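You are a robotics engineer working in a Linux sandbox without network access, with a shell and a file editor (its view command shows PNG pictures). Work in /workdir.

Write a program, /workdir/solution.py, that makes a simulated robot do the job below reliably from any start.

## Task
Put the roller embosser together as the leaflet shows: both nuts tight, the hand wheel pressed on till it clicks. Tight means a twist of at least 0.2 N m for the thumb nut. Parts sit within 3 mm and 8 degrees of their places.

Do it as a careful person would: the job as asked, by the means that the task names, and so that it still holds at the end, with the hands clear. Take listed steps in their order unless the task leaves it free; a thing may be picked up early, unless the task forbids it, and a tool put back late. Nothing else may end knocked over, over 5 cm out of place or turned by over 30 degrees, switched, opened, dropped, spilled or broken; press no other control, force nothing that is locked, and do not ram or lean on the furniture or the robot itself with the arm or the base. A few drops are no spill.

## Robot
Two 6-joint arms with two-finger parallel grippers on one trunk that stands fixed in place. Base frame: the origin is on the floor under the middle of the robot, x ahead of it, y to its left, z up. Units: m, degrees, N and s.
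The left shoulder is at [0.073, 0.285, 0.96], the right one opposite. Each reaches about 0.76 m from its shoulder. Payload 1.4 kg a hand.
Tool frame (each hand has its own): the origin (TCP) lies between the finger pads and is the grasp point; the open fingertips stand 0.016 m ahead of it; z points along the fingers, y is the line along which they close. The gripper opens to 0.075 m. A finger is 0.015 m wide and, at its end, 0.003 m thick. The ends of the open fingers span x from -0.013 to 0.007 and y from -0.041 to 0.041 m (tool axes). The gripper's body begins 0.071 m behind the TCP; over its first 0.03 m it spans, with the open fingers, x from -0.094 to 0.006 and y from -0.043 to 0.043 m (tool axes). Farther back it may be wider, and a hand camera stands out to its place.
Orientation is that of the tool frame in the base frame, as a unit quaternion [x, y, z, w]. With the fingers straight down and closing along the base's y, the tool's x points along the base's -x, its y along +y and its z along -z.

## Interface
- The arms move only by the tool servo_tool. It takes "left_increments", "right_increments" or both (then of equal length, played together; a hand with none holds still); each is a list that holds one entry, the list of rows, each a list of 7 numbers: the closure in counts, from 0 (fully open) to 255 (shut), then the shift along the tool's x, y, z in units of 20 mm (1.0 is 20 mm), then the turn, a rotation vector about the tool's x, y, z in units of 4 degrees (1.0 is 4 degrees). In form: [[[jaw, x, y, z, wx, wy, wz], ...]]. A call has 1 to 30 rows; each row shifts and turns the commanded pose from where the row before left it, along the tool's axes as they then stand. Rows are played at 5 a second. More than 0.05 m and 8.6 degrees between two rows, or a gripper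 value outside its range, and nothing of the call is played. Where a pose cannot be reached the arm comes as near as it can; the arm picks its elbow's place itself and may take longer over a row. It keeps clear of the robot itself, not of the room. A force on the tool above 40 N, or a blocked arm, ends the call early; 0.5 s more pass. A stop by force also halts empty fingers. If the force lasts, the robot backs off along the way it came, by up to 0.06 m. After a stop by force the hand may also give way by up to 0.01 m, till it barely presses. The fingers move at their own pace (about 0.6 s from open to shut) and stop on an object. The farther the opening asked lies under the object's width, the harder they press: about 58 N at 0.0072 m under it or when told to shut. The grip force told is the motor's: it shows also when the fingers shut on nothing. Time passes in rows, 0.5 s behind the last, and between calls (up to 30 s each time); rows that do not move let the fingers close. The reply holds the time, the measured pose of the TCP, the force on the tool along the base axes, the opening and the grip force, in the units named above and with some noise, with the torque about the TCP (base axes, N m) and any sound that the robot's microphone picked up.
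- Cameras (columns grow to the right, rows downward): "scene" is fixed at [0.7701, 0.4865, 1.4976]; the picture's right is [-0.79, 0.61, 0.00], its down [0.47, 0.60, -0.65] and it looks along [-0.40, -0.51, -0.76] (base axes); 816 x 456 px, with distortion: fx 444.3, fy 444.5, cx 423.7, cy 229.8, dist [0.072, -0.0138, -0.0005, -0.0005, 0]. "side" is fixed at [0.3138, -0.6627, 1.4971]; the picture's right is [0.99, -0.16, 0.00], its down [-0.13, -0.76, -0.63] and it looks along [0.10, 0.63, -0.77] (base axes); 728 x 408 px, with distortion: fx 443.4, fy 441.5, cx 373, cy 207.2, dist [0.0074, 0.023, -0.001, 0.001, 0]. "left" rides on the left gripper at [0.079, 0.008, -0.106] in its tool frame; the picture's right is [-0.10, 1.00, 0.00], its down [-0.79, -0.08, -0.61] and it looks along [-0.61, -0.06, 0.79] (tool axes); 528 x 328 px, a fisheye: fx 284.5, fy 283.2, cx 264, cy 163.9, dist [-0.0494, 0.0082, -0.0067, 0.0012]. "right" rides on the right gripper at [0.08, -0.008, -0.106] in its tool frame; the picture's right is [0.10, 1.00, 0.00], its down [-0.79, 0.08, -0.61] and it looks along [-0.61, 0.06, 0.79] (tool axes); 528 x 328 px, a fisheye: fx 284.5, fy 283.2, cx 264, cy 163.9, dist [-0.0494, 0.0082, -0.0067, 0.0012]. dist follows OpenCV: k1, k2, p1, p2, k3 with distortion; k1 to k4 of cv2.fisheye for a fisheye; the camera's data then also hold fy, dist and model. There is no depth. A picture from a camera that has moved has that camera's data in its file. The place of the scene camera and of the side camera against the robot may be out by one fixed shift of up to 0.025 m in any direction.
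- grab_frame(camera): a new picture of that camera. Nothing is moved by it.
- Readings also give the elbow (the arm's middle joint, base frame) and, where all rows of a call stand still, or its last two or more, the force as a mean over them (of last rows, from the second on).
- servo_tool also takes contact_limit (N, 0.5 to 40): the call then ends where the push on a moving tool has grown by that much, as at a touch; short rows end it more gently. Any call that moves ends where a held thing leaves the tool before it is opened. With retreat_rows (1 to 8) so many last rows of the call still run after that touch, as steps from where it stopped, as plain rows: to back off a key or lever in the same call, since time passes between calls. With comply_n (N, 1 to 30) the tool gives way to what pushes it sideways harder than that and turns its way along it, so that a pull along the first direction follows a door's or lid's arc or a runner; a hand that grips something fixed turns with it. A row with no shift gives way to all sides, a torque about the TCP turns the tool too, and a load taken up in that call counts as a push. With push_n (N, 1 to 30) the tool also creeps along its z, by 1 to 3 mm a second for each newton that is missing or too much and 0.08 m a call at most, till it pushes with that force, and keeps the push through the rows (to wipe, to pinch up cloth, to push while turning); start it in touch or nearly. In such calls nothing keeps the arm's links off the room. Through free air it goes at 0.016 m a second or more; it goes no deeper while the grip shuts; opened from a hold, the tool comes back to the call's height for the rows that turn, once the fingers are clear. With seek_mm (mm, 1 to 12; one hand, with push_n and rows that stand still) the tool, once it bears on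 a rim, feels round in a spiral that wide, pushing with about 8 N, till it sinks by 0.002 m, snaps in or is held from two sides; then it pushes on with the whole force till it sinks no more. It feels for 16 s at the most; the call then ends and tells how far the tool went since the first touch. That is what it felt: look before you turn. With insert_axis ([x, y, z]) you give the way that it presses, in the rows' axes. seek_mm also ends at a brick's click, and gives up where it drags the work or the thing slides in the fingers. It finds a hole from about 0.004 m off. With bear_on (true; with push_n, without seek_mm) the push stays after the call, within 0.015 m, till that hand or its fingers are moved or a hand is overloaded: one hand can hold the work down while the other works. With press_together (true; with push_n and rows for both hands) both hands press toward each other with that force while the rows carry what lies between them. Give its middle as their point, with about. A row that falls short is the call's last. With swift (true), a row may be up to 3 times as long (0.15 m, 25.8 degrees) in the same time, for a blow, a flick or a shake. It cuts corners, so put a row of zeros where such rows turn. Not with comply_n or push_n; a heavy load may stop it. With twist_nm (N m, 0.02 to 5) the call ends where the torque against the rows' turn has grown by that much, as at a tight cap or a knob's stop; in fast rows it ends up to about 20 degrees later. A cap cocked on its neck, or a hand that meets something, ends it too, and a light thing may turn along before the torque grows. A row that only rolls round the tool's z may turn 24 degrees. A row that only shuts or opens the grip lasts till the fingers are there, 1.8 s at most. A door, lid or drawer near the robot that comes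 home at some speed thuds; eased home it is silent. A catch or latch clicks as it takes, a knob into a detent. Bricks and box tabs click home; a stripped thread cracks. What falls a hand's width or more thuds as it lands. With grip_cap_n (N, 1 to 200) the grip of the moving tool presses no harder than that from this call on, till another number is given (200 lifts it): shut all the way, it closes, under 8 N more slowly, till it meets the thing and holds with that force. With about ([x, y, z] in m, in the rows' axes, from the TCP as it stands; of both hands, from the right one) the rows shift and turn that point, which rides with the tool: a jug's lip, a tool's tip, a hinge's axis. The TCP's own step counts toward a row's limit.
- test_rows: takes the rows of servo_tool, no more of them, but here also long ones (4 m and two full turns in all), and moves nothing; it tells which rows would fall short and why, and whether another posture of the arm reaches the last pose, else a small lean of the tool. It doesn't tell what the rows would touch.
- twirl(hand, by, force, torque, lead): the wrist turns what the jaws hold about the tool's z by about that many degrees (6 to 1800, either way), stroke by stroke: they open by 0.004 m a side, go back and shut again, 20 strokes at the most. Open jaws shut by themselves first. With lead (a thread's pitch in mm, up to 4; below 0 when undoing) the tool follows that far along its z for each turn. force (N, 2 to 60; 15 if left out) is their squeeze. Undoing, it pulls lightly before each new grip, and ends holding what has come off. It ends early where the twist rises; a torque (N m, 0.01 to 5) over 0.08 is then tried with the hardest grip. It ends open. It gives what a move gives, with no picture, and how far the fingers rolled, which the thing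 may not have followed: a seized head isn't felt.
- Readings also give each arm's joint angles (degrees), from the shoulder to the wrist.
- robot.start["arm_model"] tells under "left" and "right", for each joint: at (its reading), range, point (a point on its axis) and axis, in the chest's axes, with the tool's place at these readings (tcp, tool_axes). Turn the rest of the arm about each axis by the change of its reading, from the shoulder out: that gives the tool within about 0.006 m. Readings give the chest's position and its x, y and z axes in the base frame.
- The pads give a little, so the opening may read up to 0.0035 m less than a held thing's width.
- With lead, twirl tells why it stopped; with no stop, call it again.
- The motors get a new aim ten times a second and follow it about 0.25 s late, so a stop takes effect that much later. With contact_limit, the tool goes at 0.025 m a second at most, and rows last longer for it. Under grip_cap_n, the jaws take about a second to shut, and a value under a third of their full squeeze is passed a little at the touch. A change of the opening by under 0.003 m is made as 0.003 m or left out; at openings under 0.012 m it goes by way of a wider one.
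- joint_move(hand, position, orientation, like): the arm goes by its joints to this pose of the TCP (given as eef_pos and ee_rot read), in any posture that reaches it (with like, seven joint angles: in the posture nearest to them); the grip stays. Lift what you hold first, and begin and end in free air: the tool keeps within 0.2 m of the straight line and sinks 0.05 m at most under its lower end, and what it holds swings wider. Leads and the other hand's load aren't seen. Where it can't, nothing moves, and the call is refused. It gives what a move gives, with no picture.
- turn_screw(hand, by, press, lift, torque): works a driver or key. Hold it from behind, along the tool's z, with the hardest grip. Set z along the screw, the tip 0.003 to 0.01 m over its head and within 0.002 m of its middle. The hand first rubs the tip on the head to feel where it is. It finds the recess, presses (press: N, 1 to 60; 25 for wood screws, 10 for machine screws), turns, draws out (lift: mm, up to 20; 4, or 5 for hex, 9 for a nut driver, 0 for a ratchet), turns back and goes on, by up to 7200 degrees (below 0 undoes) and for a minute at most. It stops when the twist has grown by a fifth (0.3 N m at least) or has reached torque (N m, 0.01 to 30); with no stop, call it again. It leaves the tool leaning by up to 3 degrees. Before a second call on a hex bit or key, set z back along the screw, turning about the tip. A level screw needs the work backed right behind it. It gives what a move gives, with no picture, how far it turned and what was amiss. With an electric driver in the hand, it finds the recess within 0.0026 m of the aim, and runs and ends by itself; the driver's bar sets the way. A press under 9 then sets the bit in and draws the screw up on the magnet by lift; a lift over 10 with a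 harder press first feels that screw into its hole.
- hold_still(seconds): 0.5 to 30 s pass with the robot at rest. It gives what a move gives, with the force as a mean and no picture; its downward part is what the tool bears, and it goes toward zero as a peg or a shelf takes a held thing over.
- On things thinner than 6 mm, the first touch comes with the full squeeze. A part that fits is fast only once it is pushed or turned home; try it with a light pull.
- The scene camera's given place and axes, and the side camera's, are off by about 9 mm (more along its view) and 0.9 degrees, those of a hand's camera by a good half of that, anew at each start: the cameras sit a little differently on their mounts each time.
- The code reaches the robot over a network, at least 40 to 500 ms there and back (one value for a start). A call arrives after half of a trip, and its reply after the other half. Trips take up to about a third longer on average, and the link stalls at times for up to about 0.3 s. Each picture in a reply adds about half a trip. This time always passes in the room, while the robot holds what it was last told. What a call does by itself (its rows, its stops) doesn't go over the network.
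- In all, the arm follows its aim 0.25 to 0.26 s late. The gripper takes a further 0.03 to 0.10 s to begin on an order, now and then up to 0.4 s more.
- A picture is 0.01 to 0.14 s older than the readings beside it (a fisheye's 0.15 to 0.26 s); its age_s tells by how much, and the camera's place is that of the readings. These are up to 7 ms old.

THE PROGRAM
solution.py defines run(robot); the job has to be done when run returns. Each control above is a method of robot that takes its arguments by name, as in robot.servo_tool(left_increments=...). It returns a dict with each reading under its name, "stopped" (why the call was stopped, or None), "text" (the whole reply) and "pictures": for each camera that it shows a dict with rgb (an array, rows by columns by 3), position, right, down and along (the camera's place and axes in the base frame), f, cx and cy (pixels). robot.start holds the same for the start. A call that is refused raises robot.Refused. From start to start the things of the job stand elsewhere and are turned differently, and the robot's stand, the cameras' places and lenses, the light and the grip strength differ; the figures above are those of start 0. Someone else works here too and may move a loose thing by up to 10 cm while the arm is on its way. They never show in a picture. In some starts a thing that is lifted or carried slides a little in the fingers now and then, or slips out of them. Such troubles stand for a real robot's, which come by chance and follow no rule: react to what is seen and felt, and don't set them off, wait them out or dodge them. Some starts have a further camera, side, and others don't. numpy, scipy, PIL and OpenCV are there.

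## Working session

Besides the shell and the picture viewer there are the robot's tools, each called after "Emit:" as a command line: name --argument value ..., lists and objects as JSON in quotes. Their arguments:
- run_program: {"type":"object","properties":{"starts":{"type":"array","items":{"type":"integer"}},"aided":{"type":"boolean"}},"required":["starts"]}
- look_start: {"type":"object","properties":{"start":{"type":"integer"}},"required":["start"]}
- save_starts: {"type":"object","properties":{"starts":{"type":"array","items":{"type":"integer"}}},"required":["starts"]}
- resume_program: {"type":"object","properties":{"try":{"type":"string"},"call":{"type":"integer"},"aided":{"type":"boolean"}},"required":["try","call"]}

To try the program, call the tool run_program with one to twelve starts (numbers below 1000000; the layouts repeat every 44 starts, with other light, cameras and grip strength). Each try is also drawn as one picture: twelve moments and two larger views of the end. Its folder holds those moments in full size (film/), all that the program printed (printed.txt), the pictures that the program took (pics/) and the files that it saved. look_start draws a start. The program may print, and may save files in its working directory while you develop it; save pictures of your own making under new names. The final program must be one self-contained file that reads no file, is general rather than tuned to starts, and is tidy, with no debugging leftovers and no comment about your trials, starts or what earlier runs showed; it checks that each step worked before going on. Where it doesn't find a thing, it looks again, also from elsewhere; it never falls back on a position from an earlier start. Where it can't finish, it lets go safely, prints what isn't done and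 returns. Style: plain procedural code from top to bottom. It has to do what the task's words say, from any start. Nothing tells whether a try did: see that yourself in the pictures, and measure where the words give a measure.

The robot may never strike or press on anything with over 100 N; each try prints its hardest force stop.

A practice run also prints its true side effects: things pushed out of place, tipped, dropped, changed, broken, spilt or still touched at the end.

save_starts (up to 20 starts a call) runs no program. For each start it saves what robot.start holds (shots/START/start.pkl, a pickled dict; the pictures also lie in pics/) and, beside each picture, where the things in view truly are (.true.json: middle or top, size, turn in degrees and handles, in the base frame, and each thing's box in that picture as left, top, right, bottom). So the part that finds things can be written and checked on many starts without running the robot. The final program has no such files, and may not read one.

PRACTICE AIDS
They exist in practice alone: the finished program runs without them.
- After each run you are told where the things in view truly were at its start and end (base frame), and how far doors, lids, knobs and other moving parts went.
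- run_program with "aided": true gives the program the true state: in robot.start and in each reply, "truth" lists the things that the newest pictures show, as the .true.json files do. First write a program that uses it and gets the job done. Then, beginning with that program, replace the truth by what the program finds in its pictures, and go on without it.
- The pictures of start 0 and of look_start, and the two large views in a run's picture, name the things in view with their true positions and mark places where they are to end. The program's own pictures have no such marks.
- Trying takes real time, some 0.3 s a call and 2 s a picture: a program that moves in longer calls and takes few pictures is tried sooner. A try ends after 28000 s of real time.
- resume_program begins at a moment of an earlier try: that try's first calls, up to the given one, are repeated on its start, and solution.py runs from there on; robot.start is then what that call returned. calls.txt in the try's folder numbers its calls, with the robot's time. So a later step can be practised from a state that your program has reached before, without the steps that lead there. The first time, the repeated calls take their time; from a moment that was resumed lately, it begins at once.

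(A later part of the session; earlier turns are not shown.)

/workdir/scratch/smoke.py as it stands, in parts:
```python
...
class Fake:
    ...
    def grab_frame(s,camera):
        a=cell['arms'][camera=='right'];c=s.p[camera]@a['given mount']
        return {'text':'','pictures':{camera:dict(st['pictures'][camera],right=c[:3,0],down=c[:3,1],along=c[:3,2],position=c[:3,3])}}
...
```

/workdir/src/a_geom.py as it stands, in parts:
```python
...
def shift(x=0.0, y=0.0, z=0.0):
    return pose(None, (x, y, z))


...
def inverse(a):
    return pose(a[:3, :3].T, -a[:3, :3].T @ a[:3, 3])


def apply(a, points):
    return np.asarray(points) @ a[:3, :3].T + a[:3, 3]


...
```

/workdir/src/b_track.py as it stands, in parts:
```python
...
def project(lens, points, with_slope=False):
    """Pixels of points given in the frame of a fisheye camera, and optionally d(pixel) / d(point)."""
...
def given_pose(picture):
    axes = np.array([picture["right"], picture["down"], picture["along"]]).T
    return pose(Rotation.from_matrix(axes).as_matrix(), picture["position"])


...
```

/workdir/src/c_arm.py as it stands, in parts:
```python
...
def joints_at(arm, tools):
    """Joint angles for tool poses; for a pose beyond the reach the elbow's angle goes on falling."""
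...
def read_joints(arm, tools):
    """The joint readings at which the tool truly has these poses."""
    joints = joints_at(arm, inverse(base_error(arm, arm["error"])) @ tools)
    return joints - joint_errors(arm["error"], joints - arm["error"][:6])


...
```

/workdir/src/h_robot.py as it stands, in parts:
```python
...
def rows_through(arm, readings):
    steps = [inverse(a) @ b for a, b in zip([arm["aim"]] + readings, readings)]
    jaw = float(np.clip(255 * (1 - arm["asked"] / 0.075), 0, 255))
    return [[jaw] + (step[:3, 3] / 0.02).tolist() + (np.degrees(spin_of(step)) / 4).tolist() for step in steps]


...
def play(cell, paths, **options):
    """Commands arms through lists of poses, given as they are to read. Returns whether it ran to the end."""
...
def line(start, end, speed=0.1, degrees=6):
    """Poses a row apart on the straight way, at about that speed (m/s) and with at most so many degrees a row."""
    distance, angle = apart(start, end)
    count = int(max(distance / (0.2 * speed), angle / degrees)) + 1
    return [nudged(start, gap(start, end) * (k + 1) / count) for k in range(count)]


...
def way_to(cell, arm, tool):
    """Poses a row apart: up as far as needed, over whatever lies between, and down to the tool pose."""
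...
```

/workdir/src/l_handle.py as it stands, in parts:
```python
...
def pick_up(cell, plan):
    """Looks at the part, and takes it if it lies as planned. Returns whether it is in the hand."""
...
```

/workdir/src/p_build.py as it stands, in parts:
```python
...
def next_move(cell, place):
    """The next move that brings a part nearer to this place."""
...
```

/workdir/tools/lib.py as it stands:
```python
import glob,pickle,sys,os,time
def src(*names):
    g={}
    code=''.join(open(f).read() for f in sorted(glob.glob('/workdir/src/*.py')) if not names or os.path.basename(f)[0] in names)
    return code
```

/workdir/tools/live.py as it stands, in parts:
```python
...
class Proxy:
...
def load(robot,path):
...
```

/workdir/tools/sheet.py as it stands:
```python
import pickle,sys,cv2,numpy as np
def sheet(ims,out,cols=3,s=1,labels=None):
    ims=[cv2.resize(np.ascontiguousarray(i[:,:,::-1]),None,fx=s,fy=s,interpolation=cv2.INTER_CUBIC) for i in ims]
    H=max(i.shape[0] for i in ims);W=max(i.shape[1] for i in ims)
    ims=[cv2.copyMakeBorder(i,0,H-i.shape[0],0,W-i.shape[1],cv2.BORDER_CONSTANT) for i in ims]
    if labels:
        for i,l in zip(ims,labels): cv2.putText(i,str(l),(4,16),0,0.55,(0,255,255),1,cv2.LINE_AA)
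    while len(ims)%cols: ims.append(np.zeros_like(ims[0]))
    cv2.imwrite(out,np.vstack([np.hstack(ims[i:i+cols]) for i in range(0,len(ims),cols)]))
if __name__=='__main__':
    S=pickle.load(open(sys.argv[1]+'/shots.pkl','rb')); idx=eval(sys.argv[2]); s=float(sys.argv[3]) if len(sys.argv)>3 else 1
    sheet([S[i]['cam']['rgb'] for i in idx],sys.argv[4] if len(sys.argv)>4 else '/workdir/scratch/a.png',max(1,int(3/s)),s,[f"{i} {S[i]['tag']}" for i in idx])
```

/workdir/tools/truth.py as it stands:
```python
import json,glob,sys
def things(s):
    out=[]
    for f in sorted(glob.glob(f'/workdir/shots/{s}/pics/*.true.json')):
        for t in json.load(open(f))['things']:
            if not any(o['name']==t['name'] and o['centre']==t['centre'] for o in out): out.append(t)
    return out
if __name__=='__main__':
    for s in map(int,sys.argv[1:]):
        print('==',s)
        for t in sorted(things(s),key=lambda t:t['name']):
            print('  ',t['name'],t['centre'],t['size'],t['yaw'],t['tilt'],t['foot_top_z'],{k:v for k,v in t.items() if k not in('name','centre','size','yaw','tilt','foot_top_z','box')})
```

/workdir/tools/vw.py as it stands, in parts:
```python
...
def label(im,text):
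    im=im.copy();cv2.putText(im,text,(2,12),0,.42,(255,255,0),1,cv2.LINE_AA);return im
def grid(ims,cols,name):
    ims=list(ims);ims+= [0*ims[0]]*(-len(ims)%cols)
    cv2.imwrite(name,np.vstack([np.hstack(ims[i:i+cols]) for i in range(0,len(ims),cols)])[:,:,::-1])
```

```bash
cd /workdir && ls runs/036_start86 | head -20; grep -n -B14 -A14 "TRAVEL FAILED" runs/036_start86/log.txt | grep -v '   r[0-9]' | cut -c1-200; echo; grep -E '^\[(14[6-9]|15[0-9]|160)\]' runs/036_start86/moves.txt
```

```text
027_look.jpg
027_look.view
038_frame.jpg
041_hover_half.jpg
041_hover_half.view
043_hover_half.jpg
043_hover_half.view
050_half.jpg
050_half.view
063_check_half.jpg
063_check_half.view
065_hover_half.jpg
065_hover_half.view
074_half.jpg
074_half.view
088_check_half.jpg
088_check_half.view
091_hover_rubber.jpg
091_hover_rubber.view
098_rubber.jpg
98-[137]   slide_down 0.5 -> 1.2
99-[137]   slip_past_collar 0.5 -> 1.2
100-[137]   home True [-1.95 -1.35  1.16]
101-[139] put_in True
102-[141] look F0.48 [ 1.16 -0.33 -0.18]
103-[141] CHECK true [(array([ 1. , -0.4,  0. ]), 0)]
104-[141]   fit True 0.51 c0.99 [ 0.2  -0.32  0.32  0.07 -0.13 -0.16]
105-[141]   fit True 0.26 c0.92 [-0.27 -0.07  4.31 -0.12 -0.15  0.  ]
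106-[141] SAVED s3
107-[141] ==== SEAT 4 double bearing t=216
108-[141] PLAN double t=216 cpu 4.1 right cost 124 moves 2 rise 2.6 open 46 w 32 skew 0
109-[143] hover True 0.66 [ 0.39  0.12  0.21  0.   -0.   -0.38] match 0.77 beyond [-0.56 -0.15 -0.76  0.03 -0.06  0.16]
110-[150] take True w 30.9 [ 0.13  0.   -1.73  0.   -0.12  0.  ]
111-[150] SET DOWN
112:[153] TRAVEL FAILED right [ -0.81   1.14 -66.67  -0.03   0.23  -0.06]
113-[159] NOTE heard: thud
114-[160] PLAN double t=249 cpu 0.1 left cost 6 moves 1 rise 0.5 open 33 w 19 skew 0
115-[163] hover False 0.03 [-14.39 -13.34   0.    -0.    -0.   -83.53] match 0.62 beyond [-0.67  0.13 -0.24 -0.08  0.09  0.04]
116-[163] SEARCH double [ 0.28 -0.11  0.75] t=256
117-[168] SEARCHED double 0 t=266
118-[168] PLAN double t=266 cpu 4.6 left cost 132 moves 2 rise 4.4 open 46 w 32 skew 0
119-[171] hover True 0.57 [ 0.26 -0.09 -0.01  0.   -0.    0.53] match 0.74 beyond [ 0.45  0.76 -0.07  0.25 -0.12 -0.07]
120-[178] take True w 31.3 [ 0.86  0.   -2.64  0.    0.12  0.  ]
121-[178] SET DOWN
122-[185] PLAN double t=296 cpu 0.1 right cost 6 moves 1 rise 0.7 open 33 w 19 skew 0
123-[188] hover False 0.02 [ 15.47 -10.8    1.01 -53.19  72.78   9.53] match 0.67 beyond [-0.49 -0.89  0.29 -0.03  0.13 -0.07]
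124-[188] SEARCH double [ 0.31 -0.1   0.75] t=303
125-[192] SEARCHED double 0 t=307
126-[192] PLAN double t=307 cpu 0.1 right cost 6 moves 1 rise 0.7 open 33 w 19 skew 0
grep: runs/036_start86/moves.txt: No such file or directory
```

```bash
cd /workdir && grep -n -B10 -A14 "TRAVEL FAILED" runs/036_start569/log.txt | grep -v '   r[0-9]' | cut -c1-200; echo; grep -E '^\[(6[6-9]|7[0-9]|8[0-2])\]' runs/036_start569/moves.txt; cat tools/live.py
```

```text
35-[64] look F0.49 [-0.05 -0.19  0.06]
36-[64] CHECK true [(array([0.2, 0.1, 0. ]), 0)]
37-[64]   fit True 0.29 c0.86 [-0.11  0.06  1.19  0.07 -0.38 -0.06]
38-[64]   fit False 0.16 c0.91 [-0.12  0.36  4.36 -0.08 -0.05  0.04]
39-[64] SAVED s0
40-[64] ==== SEAT 1 lower half bearing t=97
41-[64] PLAN half t=97 cpu 13.7 right cost 134 moves 2 rise 3.5 open 46 w 32 skew 0
42-[66] hover True 0.62 [ 0.36 -0.02 -0.22  0.01  0.    1.4 ] match 0.68 beyond [-1.54  0.31  0.12 -0.14  0.27  0.45]
43-[72] take True w 31.0 [-0.52  0.   -0.23  0.   -0.1   0.  ]
44-[72] SET DOWN
45:[75] TRAVEL FAILED right [  0.29  -0.62 -68.78  -0.12   0.17   0.02]
46-[81] NOTE heard: thud
47-[82] PLAN half t=137 cpu 0.2 left cost 14 moves 1 rise 7.0 open 33 w 19 skew 0
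48-[85] hover True 0.52 [-3.06 -1.94 -0.24  0.   -0.    0.54] match 0.66 beyond [-0.99 -0.97  0.18 -0.11  0.08 -0.  ]
49-[91] take True w 19.2 [-0.52  0.   -0.99  0.   -0.09  0.  ]
50-[92] STOPPED servo_tool stopped in row 1 (left hand): the held thing left the tool; the commanded pose is now the measured one
51-[92] SLIP lag [ 0. -0.  0.  0.  0.  0.] F [0.2, -0.3, -0.7] T [0.01, 0.0, -0.03] w 0.0 stopped in row 1 (left hand): the held thing left the tool; the commanded pose is now the measured one
52-[94] SEARCH half [0.29 0.04 0.75] t=154
53-[98] SEARCHED half 0 t=157
54-[98] PLAN half t=157 cpu 0.2 left cost 14 moves 1 rise 7.0 open 33 w 19 skew 0
55-[100] hover True 0.46 [-0.27  0.13 -0.01  0.    0.    0.44] match 0.66 beyond [-1.39 -1.45  0.62 -0.15  0.12 -0.05]
56-[107] take True w 18.4 [ 0.11  0.   -0.68  0.   -0.05  0.  ]
57-[109] look F0.61 [1.08 0.6  0.03] P0.51/427 slip [-1.5   0.28  1.08  0.31  0.2  -0.65] at [-0.3   1.07 87.86 -0.1   0.1   0.39] true []

# helpers for test programs that run on the robot
import sys; sys.path[:0]=['/workdir/tools']
from lib import *
exec(compile(src(),'SRC','exec'))
from sheet import sheet
np.set_printoptions(suppress=True,precision=2,linewidth=200)
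U=np.array([1000]*3+[57.3]*3)
NAME={'embosser frame':'frame','half bearing':'half','double bearing':'double','spring pad':'pad','rubber roller':'rubber','flower roller':'flower','top bridge':'bridge','feed plate':'feed','thumb nut':'nut','hand wheel':'wheel'}
G={'calls':0,'truth':None,'log':None}
def log(*a):
    if G['log'] is None: G['log']=open('log.txt','w')
    print(f"[{G['calls']}]",*a,file=G['log'],flush=True)
class Proxy:
    def __init__(s,r): s.r=r;s.start=r.start;s.Refused=r.Refused;G.update(calls=0,log=None,moves=None,truth=r.start.get('truth'))
    def __getattr__(s,n):
        def call(**k):
            G['calls']+=1;r=getattr(s.r,n)(**k);G['last']=r
            if r.get('truth'): G['truth']=r['truth']
            if n=='servo_tool':
                for l in r['text'].split('\n'):
                    if not l.startswith(('time_s','left_','right_','left ','right ','chest','stopped')) and l.strip(): log('NOTE',l[:200])
            if r.get('stopped'): log('STOPPED',n,r['stopped'])
            for l in r['text'].split('\n'):
                if n!='servo_tool' and any(w in l.lower() for w in('sound','heard','click','thud','crack')): log('HEARD',l[:200])
            return r
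        return call
def state(cell,arm,tag=''):
    r=cell['reply'];h=arm['hand']
    log(tag,'lag',gap(arm['aim'],arm['read'])*U,'F',r.get(h+'_mean force',r[h+'_wrist_force']),'T',r[h+'_wrist_torque'],'w',arm['opening'],r['stopped'] or '')
def save(cell,name):
    c={k:v for k,v in cell.items() if k not in('robot','reply','grasps','blank view')}
    sh=[(t,t.pop('shape')) for t in cell['things']+[cell[k] for k in('mat','ground','rests','leaflet')]]
    pickle.dump((c,G['calls']),open(f'{name}.pkl','wb'))
    for t,s in sh: t['shape']=s
    log('SAVED',name)
def load(robot,path):
    c,n=pickle.load(open(path,'rb'))
    for t in c['things']+[c[k] for k in('mat','ground','rests','leaflet')]: t['shape']=SHAPES[t['kind']]
    c.update(robot=robot,grasps={});c.setdefault('clicked',False)
    for t in c['things']:
        if t['kind'] in('flower','wheel') and not t['seat'] and t['pose'][1,0]>0: t['pose']=t['pose']@turn(Z,180)
    st=pickle.load(open('/workdir/shots/0/start.pkl','rb'))['pictures']['left'];c['blank view']={'rgb':st['rgb'],'lens':st}
    for t in c['things']: t.setdefault('unsure',False)
    if robot: G['calls']=n;take_in(c,robot.start)
    return c
def drawn(view,things,others=None,s=2,g=0.7):
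    im=cv2.resize((255*(view['rgb']/255)**g).astype(np.uint8),None,fx=s,fy=s,interpolation=cv2.INTER_CUBIC)
    for t in things:
        e=edges_of(view,t,*visible_outline(view,t,things if others is None else others))
        for u in e['pixels']: cv2.circle(im,(int(((u[0]+.5)*s-.5)*16),int(((u[1]+.5)*s-.5)*16)),8,(0,255,255),-1,cv2.LINE_AA,4)
    return im
def shot(cell,view,name,things=None):
    cv2.imwrite(f"{G['calls']:03d}_{name}.jpg",drawn(view,things or cell['things'],cell['things'])[:,:,::-1])
def raw(v): return dict(hand=v['arm']['hand'],rgb=v['rgb'],lens=v['lens'],read=v['read'],camera=v['camera'],opening=v['opening'],mount=v['arm']['mount'])
def true_in_frame(kind,near=None):
    T=G['truth'];F=[t for t in T if t['name']=='embosser frame']
    if F: G['F']=shift(*F[0]['centre'])@turn(Z,F[0]['yaw'])@shift(z=-.056)
    return [(apply(inverse(G['F']),t['centre']).round(4)*1000,t['tilt'],t['yaw'],[round(z*1000-749) for z in t['foot_top_z']]) for t in T if NAME.get(t['name'])==kind and np.linalg.norm(apply(inverse(G['F']),t['centre'])[:2])<.125]
def file_view(cell,path,opening):
    import json
    j=json.load(open(path+'.json'));j['rgb']=cv2.imread(path+'.png')[:,:,::-1].copy()
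    return make_view(cell['arms'][path.endswith('right')],j,opening)
def crop(view,things,others=None,r=55,s=4):
    u=project(view['lens'],apply(inverse(view['camera']),things[0]['pose'][:3,3][None]))[0]
    return cv2.getRectSubPix(drawn(view,things,others,s),(2*r*s,2*r*s),(float(u[0]*s),float(u[1]*s)))
def brief(r): return ' | '.join(l for l in r['text'].split('\n') if not l.startswith(('left_','right_','left ','right ','chest')))
exec(compile(open('/workdir/tools/hooks.py').read(),'HOOKS','exec'))grep: runs/036_start569/moves.txt: No such file or directory
```

```bash
cd /workdir && sed -n 70,84p runs/036_start569/calls.txt | cut -c1-260; ls runs/036_start569 | grep -E '^0(6|7|8)'; ls runs/036_start569/film runs/036_start569/pics | head -30; cat tools/vw.py; cat scratch/sol_stub.py
```

```text
70 121.5 s servo_tool
71 122.5 s servo_tool
72 123.5 s servo_tool
73 128.5 s servo_tool
74 129.9 s servo_tool
75 131.3 s servo_tool
76 131.4 s grab_frame
77 132.3 s servo_tool
78 133.1 s servo_tool
79 133.9 s servo_tool
80 134.8 s servo_tool
81 135.7 s servo_tool
82 137.2 s servo_tool
83 140.6 s servo_tool
84 144.0 s servo_tool
064_check_half.jpg
064_check_half.view
066_hover_half.jpg
066_hover_half.view
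085_hover_half.jpg
085_hover_half.view
runs/036_start569/film:
00_0s.png
01_24s.png
02_75s.png
03_97s.png
04_161s.png
05_200s.png
06_284s.png
07_354s.png
08_489s.png
09_610s.png
10_795s.png
11_855s.png

runs/036_start569/pics:
000_left.json
000_left.png
000_right.json
000_right.png
000_scene.json
000_scene.png
000_side.json
000_side.png
002_left.json
002_left.png
003_right.json
003_right.png
006_left.json
006_left.png
008_left.json
from off import *
def load_view(path):
    d=pickle.load(open(path,'rb'));arm=d['arm'];things=d['things']
    for t in things: t['shape']=SHAPES[t['kind']]
    arm['held']=things[d['held'][0]] if d['held'] else None
    v=dict(d['view'],arm=arm,**edge_images(d['view']['rgb']))
    M=d['mat'];cell=dict(arms=[arm],things=things,mat=make_thing('mat',M),ground=make_thing('ground',M),rests=make_thing('rests',M),leaflet=make_thing('leaflet',M@LEAFLET_ON_MAT),truth=d['truth'])
    cell['frame']=[t for t in things if t['kind']=='frame'][0]
    return cell,v
def nearest(cell,v,kind):
    tool=v['camera']@inverse(v['arm']['mount']);p=apply(tool,(0,0,.05))
    return min((t for t in cell['things'] if t['kind']==kind and not t['seat']),key=lambda t:np.linalg.norm(t['pose'][:3,3]-p))
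def true_of(cell,t):
    return min((u for u in cell['truth'] if NAME.get(u['name'])==t['kind']),key=lambda u:np.linalg.norm(t['pose'][:3,3]-u['centre']))
def cut(view,t,things=(),others=None,r=36,s=4):
    u=project(view['lens'],apply(inverse(view['camera']),t['pose'][:3,3][None]))[0]
    return cv2.getRectSubPix(drawn(view,things,others,s),(2*r*s,2*r*s),(float(u[0]*s),float(u[1]*s)))
def label(im,text):
    im=im.copy();cv2.putText(im,text,(2,12),0,.42,(255,255,0),1,cv2.LINE_AA);return im
def grid(ims,cols,name):
    ims=list(ims);ims+= [0*ims[0]]*(-len(ims)%cols)
    cv2.imwrite(name,np.vstack([np.hstack(ims[i:i+cols]) for i in range(0,len(ims),cols)])[:,:,::-1])
import sys; sys.path.insert(0,'/workdir/tools')
from live import *
```

```bash
cd /workdir && cat > solution.py <<'E'
import sys; sys.path.insert(0,'/workdir/tools')
from live import *
def run(robot):
    cell=load(Proxy(robot),'/workdir/runs/036_start569/s0.pkl')
    place=SEATS[1]
    plan=next_move(cell,place)
    print(pick_up(cell,plan))
    arm=plan['arm'];release=plan['release']
    end=shift(z=release["rise"]) @ release["held"]
    goal=shift(z=0.02) @ end @ inverse(arm["in hand"])
    print('goal',goal.round(3),np.degrees(read_joints(arm,goal)))
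    readings=way_to(cell,arm,goal)
    rows=rows_through(arm,readings)
    print(len(rows))
    for r in readings: print((r[:3,3]*1000).round(),np.degrees(joints_at(arm,r)).round())
    r=cell['robot'].test_rows(**{arm['hand']+'_increments':[rows[:30]]});print(r['text'])
    play(cell,[(arm,readings)]);print(cell['reply']['text'])
    arm['aim']=arm['read']
    rows=rows_through(arm,line(arm['aim'],readings[-1]))
    r=cell['robot'].test_rows(**{arm['hand']+'_increments':[rows[:30]]});print(r['text'])
    for c in('scene','side'):
        try: cell['robot'].grab_frame(camera=c)
        except Exception as e: print(e)
E
```

```text
(no output)
```

Emit:
resume_program --try "036_start569" --call 64 --aided true

```text
start 569: the program ran to its end; ended at 128 s after 12 calls; force stops 0; side effects: em foot1 is still touched; picture: runs/038_start569/film.png
truly, at the start (base frame, m): embosser frame middle [0.381, 0.056, 0.805], turned 151.0 degrees; half bearing middle [0.391, -0.202, 0.756], turned -6.0 degrees; double bearing middle [0.227, -0.125, 0.755], turned 14.0 degrees; half bearing middle [0.29, -0.242, 0.756], turned -90.0 degrees; spring pad middle [0.356, -0.306, 0.746], turned 151.0 degrees; half bearing middle [0.274, -0.294, 0.749], turned 175.0 degrees; double bearing middle [0.446, -0.309, 0.755], turned 173.0 degrees; half bearing middle [0.356, -0.08, 0.756], turned -90.0 degrees; spring pad middle [0.337, -0.212, 0.755], turned 5.0 degrees; rubber roller middle [0.304, 0.341, 0.764], turned 0.0 degrees; flower roller middle [0.381, 0.35, 0.764], turned -180.0 degrees; top bridge middle [0.547, 0.265, 0.752], turned 95.0 degrees; feed plate middle [0.5, -0.17, 0.762], turned -90.0 degrees; thumb nut middle [0.286, -0.182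, 0.754], turned 107.0 degrees; thumb nut middle [0.34, -0.154, 0.754], turned -154.0 degrees; hand wheel middle [0.426, -0.09, 0.773], turned -180.0 degrees
truly, at the end (base frame, m): embosser frame middle [0.401, 0.091, 0.805], turned 124.0 degrees; half bearing middle [0.431, 0.015, 0.78], turned -56.0 degrees; double bearing middle [0.227, -0.125, 0.755], turned 14.0 degrees; half bearing middle [0.29, -0.242, 0.756], turned -90.0 degrees; spring pad middle [0.356, -0.306, 0.746], turned 151.0 degrees; half bearing middle [0.29, 0.035, 0.843], turned 41.0 degrees; double bearing middle [0.446, -0.309, 0.755], turned 173.0 degrees; half bearing middle [0.356, -0.08, 0.756], turned -90.0 degrees; spring pad middle [0.337, -0.212, 0.755], turned 5.0 degrees; rubber roller middle [0.304, 0.341, 0.764], turned 0.0 degrees; flower roller middle [0.381, 0.35, 0.764], turned -180.0 degrees; top bridge middle [0.547, 0.265, 0.752], turned 95.0 degrees; feed plate middle [0.5, -0.17, 0.762], turned -90.0 degrees; thumb nut middle [0.286, -0.182, 0.754], turned 107.0 degrees; thumb nut middle [0.34, -0.154, 0.754], turned -154.0 degrees; hand wheel middle [0.426, -0.09, 0.773], turned -180.0 degrees
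 -276.  819.] [-19.  16. 136.  37.  22.  53.]
[ 288. -268.  819.] [-15.  14. 135.  36.  20.  51.]
[ 293. -259.  819.] [-11.  13. 135.  34.  18.  49.]
[ 299. -248.  818.] [ -6.  13. 135.  32.  16.  47.]
[ 304. -237.  818.] [ -2.  12. 135.  30.  14.  45.]
[ 309. -225.  817.] [  2.  11. 135.  27.  13.  43.]
[ 315. -211.  816.] [  7.  11. 135.  25.  11.  41.]
[ 319. -196.  814.] [ 11.  11. 135.  22.   9.  39.]
[ 324. -179.  814.] [ 16.  11. 135.  18.   7.  36.]
[ 327. -161.  813.] [ 20.  11. 135.  15.   5.  34.]
[ 329. -141.  813.] [ 25.  11. 136.  11.   3.  32.]
[ 329. -120.  813.] [ 30.  11. 136.   7.   1.  30.]
[327. -97. 813.] [ 34.  11. 137.   3.  -2.  28.]
[323. -73. 819.] [ 39.  11. 137.  -0.  -4.  25.]
[317. -48. 841.] [ 45.   8. 135.   1.  -6.  23.]
[307. -21. 865.] [ 50.   5. 134.   1.  -9.  21.]
[294.   5. 886.] [ 55.   4. 132.   1. -11.  18.]
[278.  29. 889.] [ 60.   4. 133.  -4. -13.  16.]
[278.  29. 846.] [ 60.  11. 138. -15. -13.  16.]
[277.  28. 804.] [ 60.  20. 141. -27. -13.  16.]
[277.  28. 786.] [ 60.  24. 141. -31. -13.  16.]
right hand would fall short: row 22, 23, 24 (row 22: the arm would meet the robot's body; short by 0.009 m and 0.0 degrees; no clear posture reaches the last pose from here; it does with the tool turned by [-1.0, 12.0, 8.0] degrees about the base axes)
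time_s: 127.5
left_eef_pos: [0.308, 0.3917, 1.0168]
left_ee_rot: [-0.173, 0.982, 0.015, 0.077]
left_wrist_force: [0.0, 0.2, 0.2]
left_wrist_torque: [0.0, 0.05, -0.01]
left_grip_width: 0.0144
left_finger_force: 0.1
left_joint angles: [-20.1, 0.2, 0.0, 95.1, 75.8, 90.2, -0.1]
left_elbow: [0.0801, 0.307, 1.2241]
right_eef_pos: [0.2764, 0.0275, 0.8524]
right_ee_rot: [-0.304, 0.865, 0.156, 0.368]
right_wrist_force: [-1.9, -1.2, 0.4]
right_wrist_torque: [-0.03, 0.03, 0.05]
right_grip_width: 0.031
right_finger_force: 59.8
right_joint angles: [60.3, 9.7, 0.0, 136.6, -12.0, 103.1, 16.1]
right_elbow: [0.0919, -0.2439, 1.2198]
right hand out of reach, approached as far as the arm can: row 22 (row 22: the arm would meet the robot's body; short by 0.01 m and 0.0 degrees)
right joints allow a turn about the tool's z of: [100.0, -90.0]
chest position: [0.0001, 0.0001, 0.96]
chest axes: [[1.0, 0.0, 0.0], [0.0, 1.0, 0.0], [0.0, 0.0, 1.0]]
right hand would fall short: row 1, 2, 3, 4 (row 1: the arm would meet the robot's body; short by 0.016 m and 0.0 degrees; no clear posture reaches the last pose from here; it does with the tool turned by [-1.0, 12.0, 9.0] degrees about the base axes)
```

```bash
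cd /workdir && f(){ grep -v '   r[0-9]' runs/036_start$1/log.txt | grep -v ' lag ' | awk -F'[][]' -v a=$2 -v b=$3 '$2>=a && $2<=b' | cut -c1-190; echo; }; f 322 80 105; f 322 160 200; f 517 64 84; f 420 165 195
```

```text
[81] put_in True
[83] look F0.55 [-1.44 -1.01 -0.42]
[83] CHECK true [(array([0.8, 0.4, 0. ]), 0)]
[83]   fit True 0.42 c0.94 [ 0.04  0.25 -0.1   0.02  0.03 -0.12]
[83]   fit False 0.13 c0.55 [ 0.47  0.11 14.21  0.01  0.    0.  ]
[83] SAVED s1
[83] ==== SEAT 2 rubber roller t=121
[83] PLAN rubber t=121 cpu 0.4 left cost 20 moves 1 rise 0.0 open 39 w 30 skew 0
[85] hover True 0.45 [ 0.79  1.23 -0.68 -0.04  0.    0.24] match 0.64 beyond [-1.09 -1.21 -0.26 -0.13  0.07 -0.18]
[91] take False w 39.3 False
[91] PLAN rubber t=132 cpu 0.4 left cost 34 moves 1 rise 0.0 open 36 w 30 skew 0
[93] hover True 0.44 [-0.15 -0.57  0.32  0.   -0.   -0.06] match 0.63 beyond [-1.33 -0.35 -0.23 -0.08  0.07  0.06]
[98] take True w 29.1 [-0.23  0.   -0.02  0.    0.12  0.  ]
[100] look F0.58 [-0.8  -0.59 -0.14] P0.56/646 slip [-0.36 -0.14  1.01  0.    1.36  0.13] at [ 0.71  1.3  75.64  0.51 -1.78 -0.08] true [(array([12.,  1., 77.]), 90)]
[104] look F0.59 [0.99 0.28 0.13] P0.55/643 slip [-0.68 -0.13  0.92  0.    0.67  0.08] at [-0.28  1.14 23.93 -0.22  1.09 -0.23] true [(array([10.6,  0.7, 24. ]), 92)]

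[160] take True w 18.5 [-1.2   0.   -2.47  0.    0.38  0.  ]
[162] look F0.49 [1.51 0.74 0.58] P0.43/602 slip [-0.9  -0.3   1.2  -0.56  0.94 -0.32] at [-0.93  1.84 72.2   1.16 -0.2  -0.52] true [(array([-0.4,  2.3, 72. ]), 180)]
[166]   enter 57.0 -> 54.8
[171]   slide_down 0.7 -> 3.2
[171]   slip_past_collar 0.7 -> 3.2
[171]   home True [-0.67 -0.93  3.23]
[173] put_in True
[175] look F0.50 [-0.93 -0.5  -0.21]
[175] CHECK true [(array([ 0.2, -0.4,  4. ]), 178)]
[175]   fit True 0.24 c0.96 [ 0.16  0.02  1.34  0.17 -0.01  0.61]
[175]   fit True 0.51 c1.00 [-0.04  0.03  4.57 -0.35  0.48  0.29]
[177] look F0.54 [-0.13 -0.3   0.12]
[177] CHECK true [(array([ 0.2, -0.4,  4. ]), 178)]
[177]   fit True 0.22 c0.96 [ 0.43 -0.07  1.46 -0.08  0.23  0.04]
[177]   fit True 0.52 c0.99 [ 0.4   0.01  4.95 -0.22  0.89 -0.08]
[179] look F0.52 [-0.87 -1.09 -0.23]
[179] CHECK true [(array([ 0.2, -0.4,  4. ]), 178)]
[179]   fit True 0.22 c0.96 [ 0.12  0.03  1.28 -0.16 -0.18 -0.03]
[179]   fit True 0.41 c0.98 [ 0.05 -0.15  4.46 -0.05  0.6   0.14]
[179] DOES NOT SIT
[179] PLAN double t=245 cpu 0.1 left cost 7 moves 1 rise 0.5 open 33 w 19 skew 0
[181] look F0.48 [1.22 0.33 0.09]
[187] take True w 18.5 [-0.79  0.   -1.18  0.   -0.01  0.  ]
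[189] look F0.54 [0.08 0.24 0.02] P0.49/595 slip [-0.9  -0.22 -0.14  0.68 -1.41  0.4 ] at [-1.77 -1.12 73.62 -1.29  1.01 -0.32] true [(array([-1.2, -0.7, 74. ]), 179)]
[197]   enter 57.0 -> 45.4

[64] look F0.58 [0.37 0.32 0.11]
[64] CHECK true [(array([-0.5, -1. ,  0. ]), 0)]
[64]   fit True 0.52 c0.95 [-0.52  0.13  0.19  0.09 -0.04 -0.18]
[64]   fit False 0.16 c0.00 [ 0.2   0.01 74.4   0.04  0.03 -0.01]
[64] SAVED s0
[64] ==== SEAT 1 lower half bearing t=98
[64] PLAN half t=98 cpu 1.0 right cost 40 moves 1 rise 5.5 open 44 w 19 skew 24
[66] hover True 0.53 [ 0.17  0.65 -0.47  0.39  0.62 -0.2 ] match 0.69 beyond [-0.36 -0.68 -0.49 -0.03  0.07  0.  ]
[73] take False w 44.2 False
[73] PLAN half t=109 cpu 0.9 right cost 41 moves 1 rise 4.0 open 44 w 19 skew 24
[75] hover True 0.59 [-0.54 -1.41  0.05 -6.49  0.27  0.64] match 0.70 beyond [-0.72  0.01 -0.4  -0.05  0.15  0.11]
[82] take True w 18.4 [ 1.36  0.    0.78  0.   -0.04  0.  ]
[84] look F0.59 [-0.04 -0.06 -0.13] P0.36/427 slip [-0.32 -0.29  1.24  0.67  0.3  -1.1 ] at [-0.26  0.39 84.17 -9.35 -2.67  1.34] true []

[167] take True w 18.5 [0.34 0.   1.   0.   0.11 0.  ]
[169] look F0.54 [0.12 0.88 0.03] P0.47/593 slip [ 0.96  0.05  1.63 -0.29  1.12 -0.91] at [-0.26  0.89 69.55  0.93 -0.4   0.97] true [(array([-0.1,  1.5, 70. ]), 0)]
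[175]   enter 57.0 -> 53.6
[178]   slide_down 0.7 -> 0.2
[178]   slip_past_collar 0.7 -> 0.2
[178]   home True [-1.36 -0.89  0.24]
[180] put_in True
[182] look F0.38 [ 0.82 -0.84  0.05]
[182] CHECK true [(array([-0.3, -0.7,  0. ]), 0)]
[182]   fit True 0.36 c0.99 [-0.2  -0.15  0.08 -0.2   0.28 -0.21]
[182]   fit False 0.17 c0.90 [-0.31 -0.24  4.51  0.06 -0.14 -0.41]
[182] SAVED s3
[182] ==== SEAT 4 double bearing t=271
[182] PLAN double t=271 cpu 0.1 left cost 7 moves 1 rise 0.5 open 33 w 19 skew 0
[185] hover False 0.33 [ 14.52  13.87  -5.48 -61.99  73.63 -61.91] match 0.78 beyond [-0.19  0.7   0.13 -0.02  0.03  0.08]
[185] SEARCH double [0.41 0.31 0.75] t=278
[189] SEARCHED double 0 t=282
[189] PLAN double t=282 cpu 0.1 left cost 7 moves 1 rise 0.5 open 33 w 19 skew 0
[191] hover True 0.63 [ 0.11  0.35  0.42 -0.    0.   -0.13] match 0.75 beyond [-0.39 -0.81 -0.08 -0.08  0.07 -0.1 ]
```

```bash
cd /workdir && sed -n '/SEAT 13/,/SEAT 14/p' runs/036_start517/log.txt | grep -v ' lag ' | cut -c1-170 | awk 'NR<75'
```

```text
[464] ==== SEAT 13 feed plate t=700
[464] PLAN feed t=700 cpu 0.1 right cost 12 moves 1 rise 0.0 open 17 w 3 skew 0
[467] hover True 0.68 [ 0.26  0.56 -0.16  0.01  0.2   0.03] match 0.86 beyond [-0.51 -0.58 -0.21 -0.    0.05 -0.01]
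[473] take True w 1.7 [0.49 0.   1.23 0.   0.02 0.  ]
[475] look F0.57 [ 0.96 -0.77  0.14] P0.74/1318 slip [-2.06  0.36  1.38  0.36  0.17  0.25] at [  0.44 -18.09  22.7   -2.39   0.55  -0.5 ] true [(array([ -0.5, -18.3,  22.
[478] look F0.66 [-0.2  -0.12 -0.07] P0.74/626 slip [-2.    0.57  1.72  0.34 -0.39  0.27] at [ 0.29 -0.64 15.18 -0.4  -3.02 -0.02] true [(array([-1.1,  0.5, 16.5]), 3)]
[480]    r1  -3.5 [-0.43  0.17 13.86 -0.4  -0.02 -0.03] [1.7, 1.6, 0.1]
[481]    r1  -3.5 [-0.47 -0.42 12.77 -0.32 -0.17 -0.13] [-9.1, -5.2, -0.3]
[482]    r1  -3.5 [-0.65 -1.65 12.47 -0.67 -0.19 -0.14] [0.1, 1.2, 0.2]
[483]    r8   0.0 [-1.78 -1.73  7.68 -0.31 -0.19 -0.38] [8.6, 5.9, 0.0]
[484]    r8   0.0 [ 0.29  0.02  7.29 -0.1  -0.21  0.11] [-4.0, -3.0, -0.6]
[484]   enter 8.5 -> 7.3
[486] look F0.59 [0.09 0.14 0.17] P0.73/658 slip [-2.42  0.68  2.25  0.26  0.15  0.05] at [-0.36  1.07 20.88  0.53 -3.15  0.18] true [(array([-2.4,  2.4, 21.5]), 3)]
[489]    r1  -3.5 [-0.13  0.81 11.62 -0.16 -0.11 -0.17] [3.9, 1.9, -0.1]
[490]    r1  -3.5 [-0.78  0.07  9.67 -0.38 -0.05 -0.19] [1.6, 1.2, -0.1]
[491]    r1  -3.5 [-0.4   0.77  7.19 -0.27 -0.08 -0.18] [9.0, 4.9, 1.5]
[492]    r1  -3.5 [-0.7   0.73  7.04 -0.49 -0.01 -0.08] [8.0, 5.1, 1.6]
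[493]    r1  -3.5 [-1.24  0.84  6.67 -0.37 -0.04 -0.08] [3.2, 2.7, 3.0]
[494]    r8   0.0 [-0.84 -2.28  6.93 -1.22 -0.16 -0.21] [2.7, 2.8, 3.0]
[495]    r8   0.0 [-2.62 -3.87  6.49 -1.51  0.03 -0.36] [-2.4, -1.0, 1.9]
[495]   enter 8.5 -> 6.5
[496]   swung [-2.37 -3.54  5.73 -0.21  0.66  0.47]
[497]    r1 -11.7 [-1.94 -3.45  5.31 -0.21  0.68  0.6 ] [4.3, 1.7, 9.5]
[498]    r8   0.0 [-2.27 -3.98  5.84 -0.57  0.63  0.38] [6.5, 4.1, 7.2]
[498]   slide_down 0.0 -> 5.8
[498]   home False [-2.27 -3.98  5.84]
[499]   enter 8.5 -> 5.7
[500]   swung [-0.35 -2.93  6.11  0.02  0.66 -0.01]
[501]    r1 -12.1 [-1.9  -3.43  5.45 -0.25  0.5  -0.11] [5.9, 4.2, 8.3]
[502]    r8   0.0 [-1.01 -3.22  5.45 -0.26  0.48 -0.22] [6.3, 3.3, 8.4]
[502]   slide_down 0.0 -> 5.5
[502]   home False [-1.01 -3.22  5.45]
[503]   enter 8.5 -> 5.9
[504]   swung [ 0.26 -2.26  5.59  0.15  0.29  0.15]
[505]    r1 -11.6 [ 0.01 -2.3   5.05 -0.07  0.35  0.16] [-1.2, -0.4, 7.7]
[506]    r8   0.0 [ 0.41 -2.19  5.22 -0.56  0.25  0.16] [-1.5, -0.9, 7.3]
[506]   slide_down 0.0 -> 5.2
[506]   home False [ 0.41 -2.19  5.22]
[508] look F0.71 [-0.92  0.42 -0.06] P0.75/543 slip [-2.05  0.56  2.04  0.32  0.38  0.1 ] at [-1.29 -2.8   8.98  0.22 -2.19  0.03] true [(array([-2.6, -2.1,  9.5]), 2)]
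[510]   enter 8.5 -> 5.4
[511]   swung [ 1.27  7.19  6.78  1.49  0.5  -0.27]
[512]    r1 -12.8 [ 1.22  7.25  6.14  1.27  0.56 -0.28] [0.8, 1.0, 5.3]
[513]    r8   0.0 [ 1.17  6.82  6.52  1.16  0.58 -0.4 ] [6.1, 4.0, 6.0]
[513]   slide_down 0.0 -> 6.5
[513]   home False [1.17 6.82 6.52]
[515] look F0.61 [ 1.51  0.4  -0.06] P0.79/430 slip [-1.94  0.25  1.43  0.22  0.86  0.18] at [-0.06  6.05 11.35  1.32 -2.27  0.18] true [(array([-0.4,  5.8, 10.5]), 3)]
[518]    r1  -3.5 [ 0.15 -1.32 11.5   0.02  0.21 -0.2 ] [-0.1, 0.8, -1.0]
[519]    r1  -3.5 [ 1.03 -1.83  9.38 -0.2  -0.18 -0.06] [6.3, 3.5, 1.0]
[520]    r1  -3.5 [ 1.31 -1.94  8.67 -0.28 -0.04 -0.08] [4.1, 1.6, 2.8]
[521]    r1  -3.5 [ 1.78 -1.68  8.67 -0.57 -0.19  0.06] [3.1, 2.2, 3.1]
[522]    r8   0.0 [ 2.44 -2.51  8.45 -0.68 -0.18 -0.05] [-1.7, -0.7, 3.1]
[523]    r8   0.0 [ 2.79 -2.98  8.68 -0.93 -0.23 -0.06] [1.3, 1.3, 3.1]
[523]   enter 8.5 -> 8.7
[525]    r1  -3.5 [-0.49  2.75 11.68  0.75 -0.08  0.08] [1.9, 1.7, -0.4]
[526]    r1  -3.5 [-0.57  0.97  9.69  0.43  0.01  0.06] [-0.4, -1.2, 0.5]
[527]    r1  -3.5 [-0.34  1.69  4.96  0.4  -0.09  0.18] [0.9, 0.4, 0.3]
[527]   enter 8.7 -> 5.0
[528]   swung [-0.27  0.37  0.2  -0.27  0.55  0.22]
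[528]   slide_down 0.0 -> 0.2
[528]   home True [-0.27  0.37  0.2 ]
[530] put_in True
[532] look F0.61 [-0.65  0.52  0.04]
[532] CHECK true [(array([-0.3,  0. , -0.5]), 0)]
[532]   fit True 0.60 c0.83 [-0.2  -0.13  0.18  0.06 -0.17  0.33]
[532]   fit True 0.46 c0.75 [ 0.12 -0.19  3.39  0.1  -3.96  0.23]
[532] SAVED s13
[532] ==== SEAT 14 hand wheel t=794
```

```bash
cd /workdir && sed -n '/SEAT 11/,$p' runs/036_start152/log.txt | grep -v '   r[0-9]' | grep -v '^\[[0-9]*\]  *lag ' | cut -c1-200 | head -60
```

```text
[401] ==== SEAT 11 thumb nut t=597
[401] PLAN nut t=597 cpu 0.3 right cost 11 moves 1 rise 0.0 open 40 w 26 skew 0
[404] hover True 0.71 [ 0.32  0.5   0.58  0.    0.   -0.15] match 0.74 beyond [-0.42 -0.1  -0.03  0.05  0.1  -0.01]
[408] take True w 24.2 [-0.13  0.    0.08  0.    0.04  0.  ]
[409] STOPPED servo_tool stopped in row 5 (right hand): the held thing left the tool; the commanded pose is now the measured one
[409] SLIP lag [-0.  0.  0.  0.  0.  0.] F [-1.1, -0.2, -0.9] T [0.02, -0.01, -0.01] w 0.0 stopped in row 5 (right hand): the held thing left the tool; the commanded pose is now the measured one
[411] SEARCH nut [ 0.46 -0.29  0.75] t=613
[415] SEARCHED nut 0 t=616
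[415] PLAN nut t=616 cpu 0.4 right cost 11 moves 1 rise 0.0 open 40 w 26 skew 0
[417] hover True 0.79 [ 0.5   0.25  0.44 -0.    0.   -0.53] match 0.68 beyond [ 1.   -0.61  0.24  0.02  0.05 -0.32]
[423] take True w 23.4 [-1.12  0.   -1.42  0.    0.04  0.  ]
[424] STOPPED servo_tool stopped in row 5 (right hand): the held thing left the tool; the commanded pose is now the measured one
[424] SLIP lag [-0. -0.  0.  0.  0.  0.] F [1.4, 0.0, 0.3] T [0.03, -0.02, 0.0] w 0.0 stopped in row 5 (right hand): the held thing left the tool; the commanded pose is now the measured one
[428] look F0.46 [-1.38  0.31  0.3 ]
[428] CHECK true []
[428]   fit False 0.09 c0.64 [-0.13 -0.21  7.46  0.01 -0.02  0.  ]
[428]   fit False 0.03 c0.78 [-0.03  0.05 10.46 -0.04 -0.02  0.  ]
[430] look F0.45 [ 0.36 -0.75  0.15]
[430] CHECK true []
[430]   fit False 0.13 c0.54 [-0.14 -0.17  7.45  0.1  -0.08  0.  ]
[430]   fit False 0.06 c0.69 [ 0.22  0.02 10.44  0.01  0.03 -0.  ]
[432] look F0.53 [ 0.82 -0.72 -0.39]
[432] CHECK true []
[432]   fit False 0.12 c0.57 [-0.   -0.08  7.37  0.12 -0.04  0.  ]
[432]   fit False 0.07 c0.68 [ 0.19 -0.08 10.52 -0.06  0.1  -0.  ]
[432] SEARCH nut [ 0.43 -0.08  0.75] t=638
[531] SEARCHED nut 1 t=789
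[531] DOES NOT SIT
[531] PLAN nut t=789 cpu 0.4 right cost 12 moves 1 rise 0.0 open 40 w 26 skew 0
[534] hover True 0.69 [ 0.32  0.19  0.28  0.    0.   -0.26] match 0.83 beyond [-0.76 -0.42 -0.34 -0.03  0.07 -0.03]
[541] take True w 23.1 [-0.62  0.   -1.59  0.   -0.13  0.  ]
[543] look F0.74 [-0.54  0.7   0.14] P0.59/199 slip [-1.67  0.01  0.23 -0.    0.7  -0.  ] at [-0.87 -0.49 24.99  0.65  0.23 -0.21] true [(array([-0.6, -0.1, 24. ]), 0)]
[549]   enter 10.4 -> 6.9
[549]   slide_down 6.4 -> 6.9
[549]   home True [0.32 0.   6.93]
[551] put_in True
[553] look F0.43 [-0.46  0.16 -0.16]
[553] CHECK true [(array([ 0.4, -0.4,  6. ]), 0)]
[553]   fit True 0.61 c0.67 [-0.07  0.41  7.2  -0.17 -0.08  0.  ]
[553]   fit False 0.11 c0.77 [ 0.18  0.03 10.57  0.03 -0.04  0.  ]
[553] SAVED nut553
[555] look F0.49 [-0.29  0.21  0.18]
[582] STOPPED servo_tool stopped in row 5 (right hand): the torque grew by the amount asked; the commanded pose is now the measured one
[589]   tighten True
[591] SCREWED True 6.0 t=926
[593] look F0.59 [ 0.03 -0.08 -0.33]
[593] CHECK true [(array([ 0.7, -0.8,  0. ]), 0)]
[593]   fit True 0.53 c0.76 [-0.27  0.06  1.19  0.01 -0.09 -0.  ]
[593]   fit False 0.21 c0.62 [ 0.36 -0.19  9.84 -0.01  0.13  0.  ]
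[593] SAVED s11
[593] ==== SEAT 12 thumb nut t=928
[593] SEARCH nut None t=928
[683] SEARCHED nut 1 t=1067
[684] END t=1070 cpu 96
```

```bash
cd /workdir && cat tools/off.py; cat > scratch/c1.py <<'E'
import sys,glob,json; sys.path.insert(0,'/workdir/tools')
from vw import *
run,lo,hi=sys.argv[1],int(sys.argv[2]),int(sys.argv[3]);p=np.array(eval(sys.argv[4]));r=int(sys.argv[5]) if len(sys.argv)>5 else 50
ims=[]
for f in sorted(glob.glob(f'/workdir/runs/{run}/pics/*t.json')):
    n=int(f.split('/')[-1].split('_')[0])
    if lo<=n<=hi:
        j=json.load(open(f));im=cv2.imread(f[:-5]+'.png')[:,:,::-1]
        c=given_pose(j);u=project(j,apply(inverse(c),p[None]))[0]
        if 10<u[0]<518 and 10<u[1]<318:
            ims.append(label(cv2.resize(cv2.getRectSubPix(np.ascontiguousarray(im),(2*r,2*r),(float(u[0]),float(u[1]))),(250,250),interpolation=cv2.INTER_CUBIC),f'{n} d{np.linalg.norm(c[:3,3]-p):.2f}'))
print(len(ims));grid(ims[:24],6,'/workdir/scratch/v.png')
E
python3 scratch/c1.py 036_start152 433 531 "(0.366,-0.201,0.754)"; ls runs/036_start152/pics | tail -5
```

```text
# offline helpers
import sys; sys.path[:0]=['/workdir/tools']
from lib import *
exec(src())
from sheet import sheet
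from truth import things as truth_of
np.set_printoptions(suppress=True,precision=2,linewidth=200)
U=np.array([1000]*3+[57.3]*3)
NAME={'embosser frame':'frame','half bearing':'half','double bearing':'double','spring pad':'pad','rubber roller':'rubber','flower roller':'flower','top bridge':'bridge','feed plate':'feed','thumb nut':'nut','hand wheel':'wheel'}
def drawn(view,things,others=None,s=2,g=0.7):
    im=cv2.resize((255*(view['rgb']/255)**g).astype(np.uint8),None,fx=s,fy=s,interpolation=cv2.INTER_CUBIC)
    for t in things:
        e=edges_of(view,t,*visible_outline(view,t,things if others is None else others))
        for u in e['pixels']: cv2.circle(im,(int(((u[0]+.5)*s-.5)*16),int(((u[1]+.5)*s-.5)*16)),8,(0,255,255),-1,cv2.LINE_AA,4)
    return im
def load_survey(path):
    R,A,T=pickle.load(open(path,'rb'))
    for a in A: a.update(error=usual_error(a),mount=a['given mount'],held=None,beyond=np.zeros(6));a['error weights']=first_error_weights(a)
    V=[]
    for r in R:
        v=dict(r,arm=A[r['hand']=='right'],**edge_images(r['rgb']));v['camera']=expected_camera(v);V.append(v)
    return {'arms':A,'things':[],'fixed':[]},V
def report(cell,s,T=None):
    T=T or truth_of(s);mat=cell['mat'];T0=truth_of(s%44)
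    w=[t for t in T0 if t['name']=='hand wheel'][0];M=shift(*w['centre'])@turn(Z,w['yaw']+180)@shift(-.026,.19,-.024);C=M@inverse(mat['pose']);out=[]
    for kind,n in COUNTS.items():
        F=[f for f in cell['things'] if f['kind']==kind];o=kind[:3]
        for f in F:
            c=apply(C@f['pose'],{'frame':(0,0,.056),'rubber':(.0095,0,0)}.get(kind,(0,0,0)))
            t=min((t for t in T if NAME.get(t['name'])==kind),key=lambda t:np.linalg.norm(c-t['centre']));d=np.linalg.norm(c-t['centre'])*1000
            tilt=angle_between(f['pose'][:3,2],Z);dt=abs(tilt-t['tilt'])
            if kind in('rubber','flower','wheel'): dt=0
            if kind=='frame': dt=abs((heading(f['pose'][:3,0])-t['yaw']+180)%360-180)
            if kind in('double','pad','nut'): dt=min(dt,abs(180-tilt-t['tilt']))
            o+=f" {f['support']*100:.0f}"+(f"!!({d:.0f},{tilt:.0f}|{t['tilt']})" if d>4 or dt>8 else '')
        if len(F)<n: o+=' !!MISSING'
        out.append(o)
    return f"mat {mat['support']:.2f} {gap(M,mat['pose'])[:3]*1000} "+' '.join(out)
def truth_cell(s):
    """a cell with true poses and nominal arms"""
    T=truth_of(s);w=[t for t in T if t['name']=='hand wheel'][0];M=shift(*w['centre'])@turn(Z,w['yaw']+180)@shift(-.026,.19,-.024)
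    st=pickle.load(open(f'/workdir/shots/{s}/start.pkl','rb'))
    cell=make_cell(type('R',(),{'start':st}))
    cell['mat']=make_thing('mat',M);cell.update(ground=make_thing("ground",M),rests=make_thing("rests",M),leaflet=make_thing("leaflet",M@LEAFLET_ON_MAT))
    for t in T:
        k=NAME.get(t['name'])
        if not k: continue
        R=turn(Z,t['yaw']);c=np.array(t['centre'])
        if k in('rubber','flower','wheel'): R=pose(M[:3,:3])@turn(Z,-90)
        elif t['tilt']==180: R=R@turn(X,180)
        elif abs(t['tilt']-90)<3: R=R@turn(Y,90)
        elif t['tilt']>1:
            b=beyond_mat(cell,c);o=M[:3,b.argmax()];o=o*np.sign(o@(c-M[:3,3]));tl=t['tilt']
            R=turn(np.cross(Z,o),min(tl,180-tl))@R@(turn(X,180) if tl>90 else np.eye(4))
        P=shift(*c)@R@shift(*-np.array({'frame':(0,0,.056),'rubber':(.0095,0,0)}.get(k,(0,0,0))))
        cell['things'].append(make_thing(k,P))
    cell['frame']=[t for t in cell['things'] if t['kind']=='frame'][0]
    return cell
21
732_left.png
734_left.json
734_left.png
737_right.json
737_right.png
```

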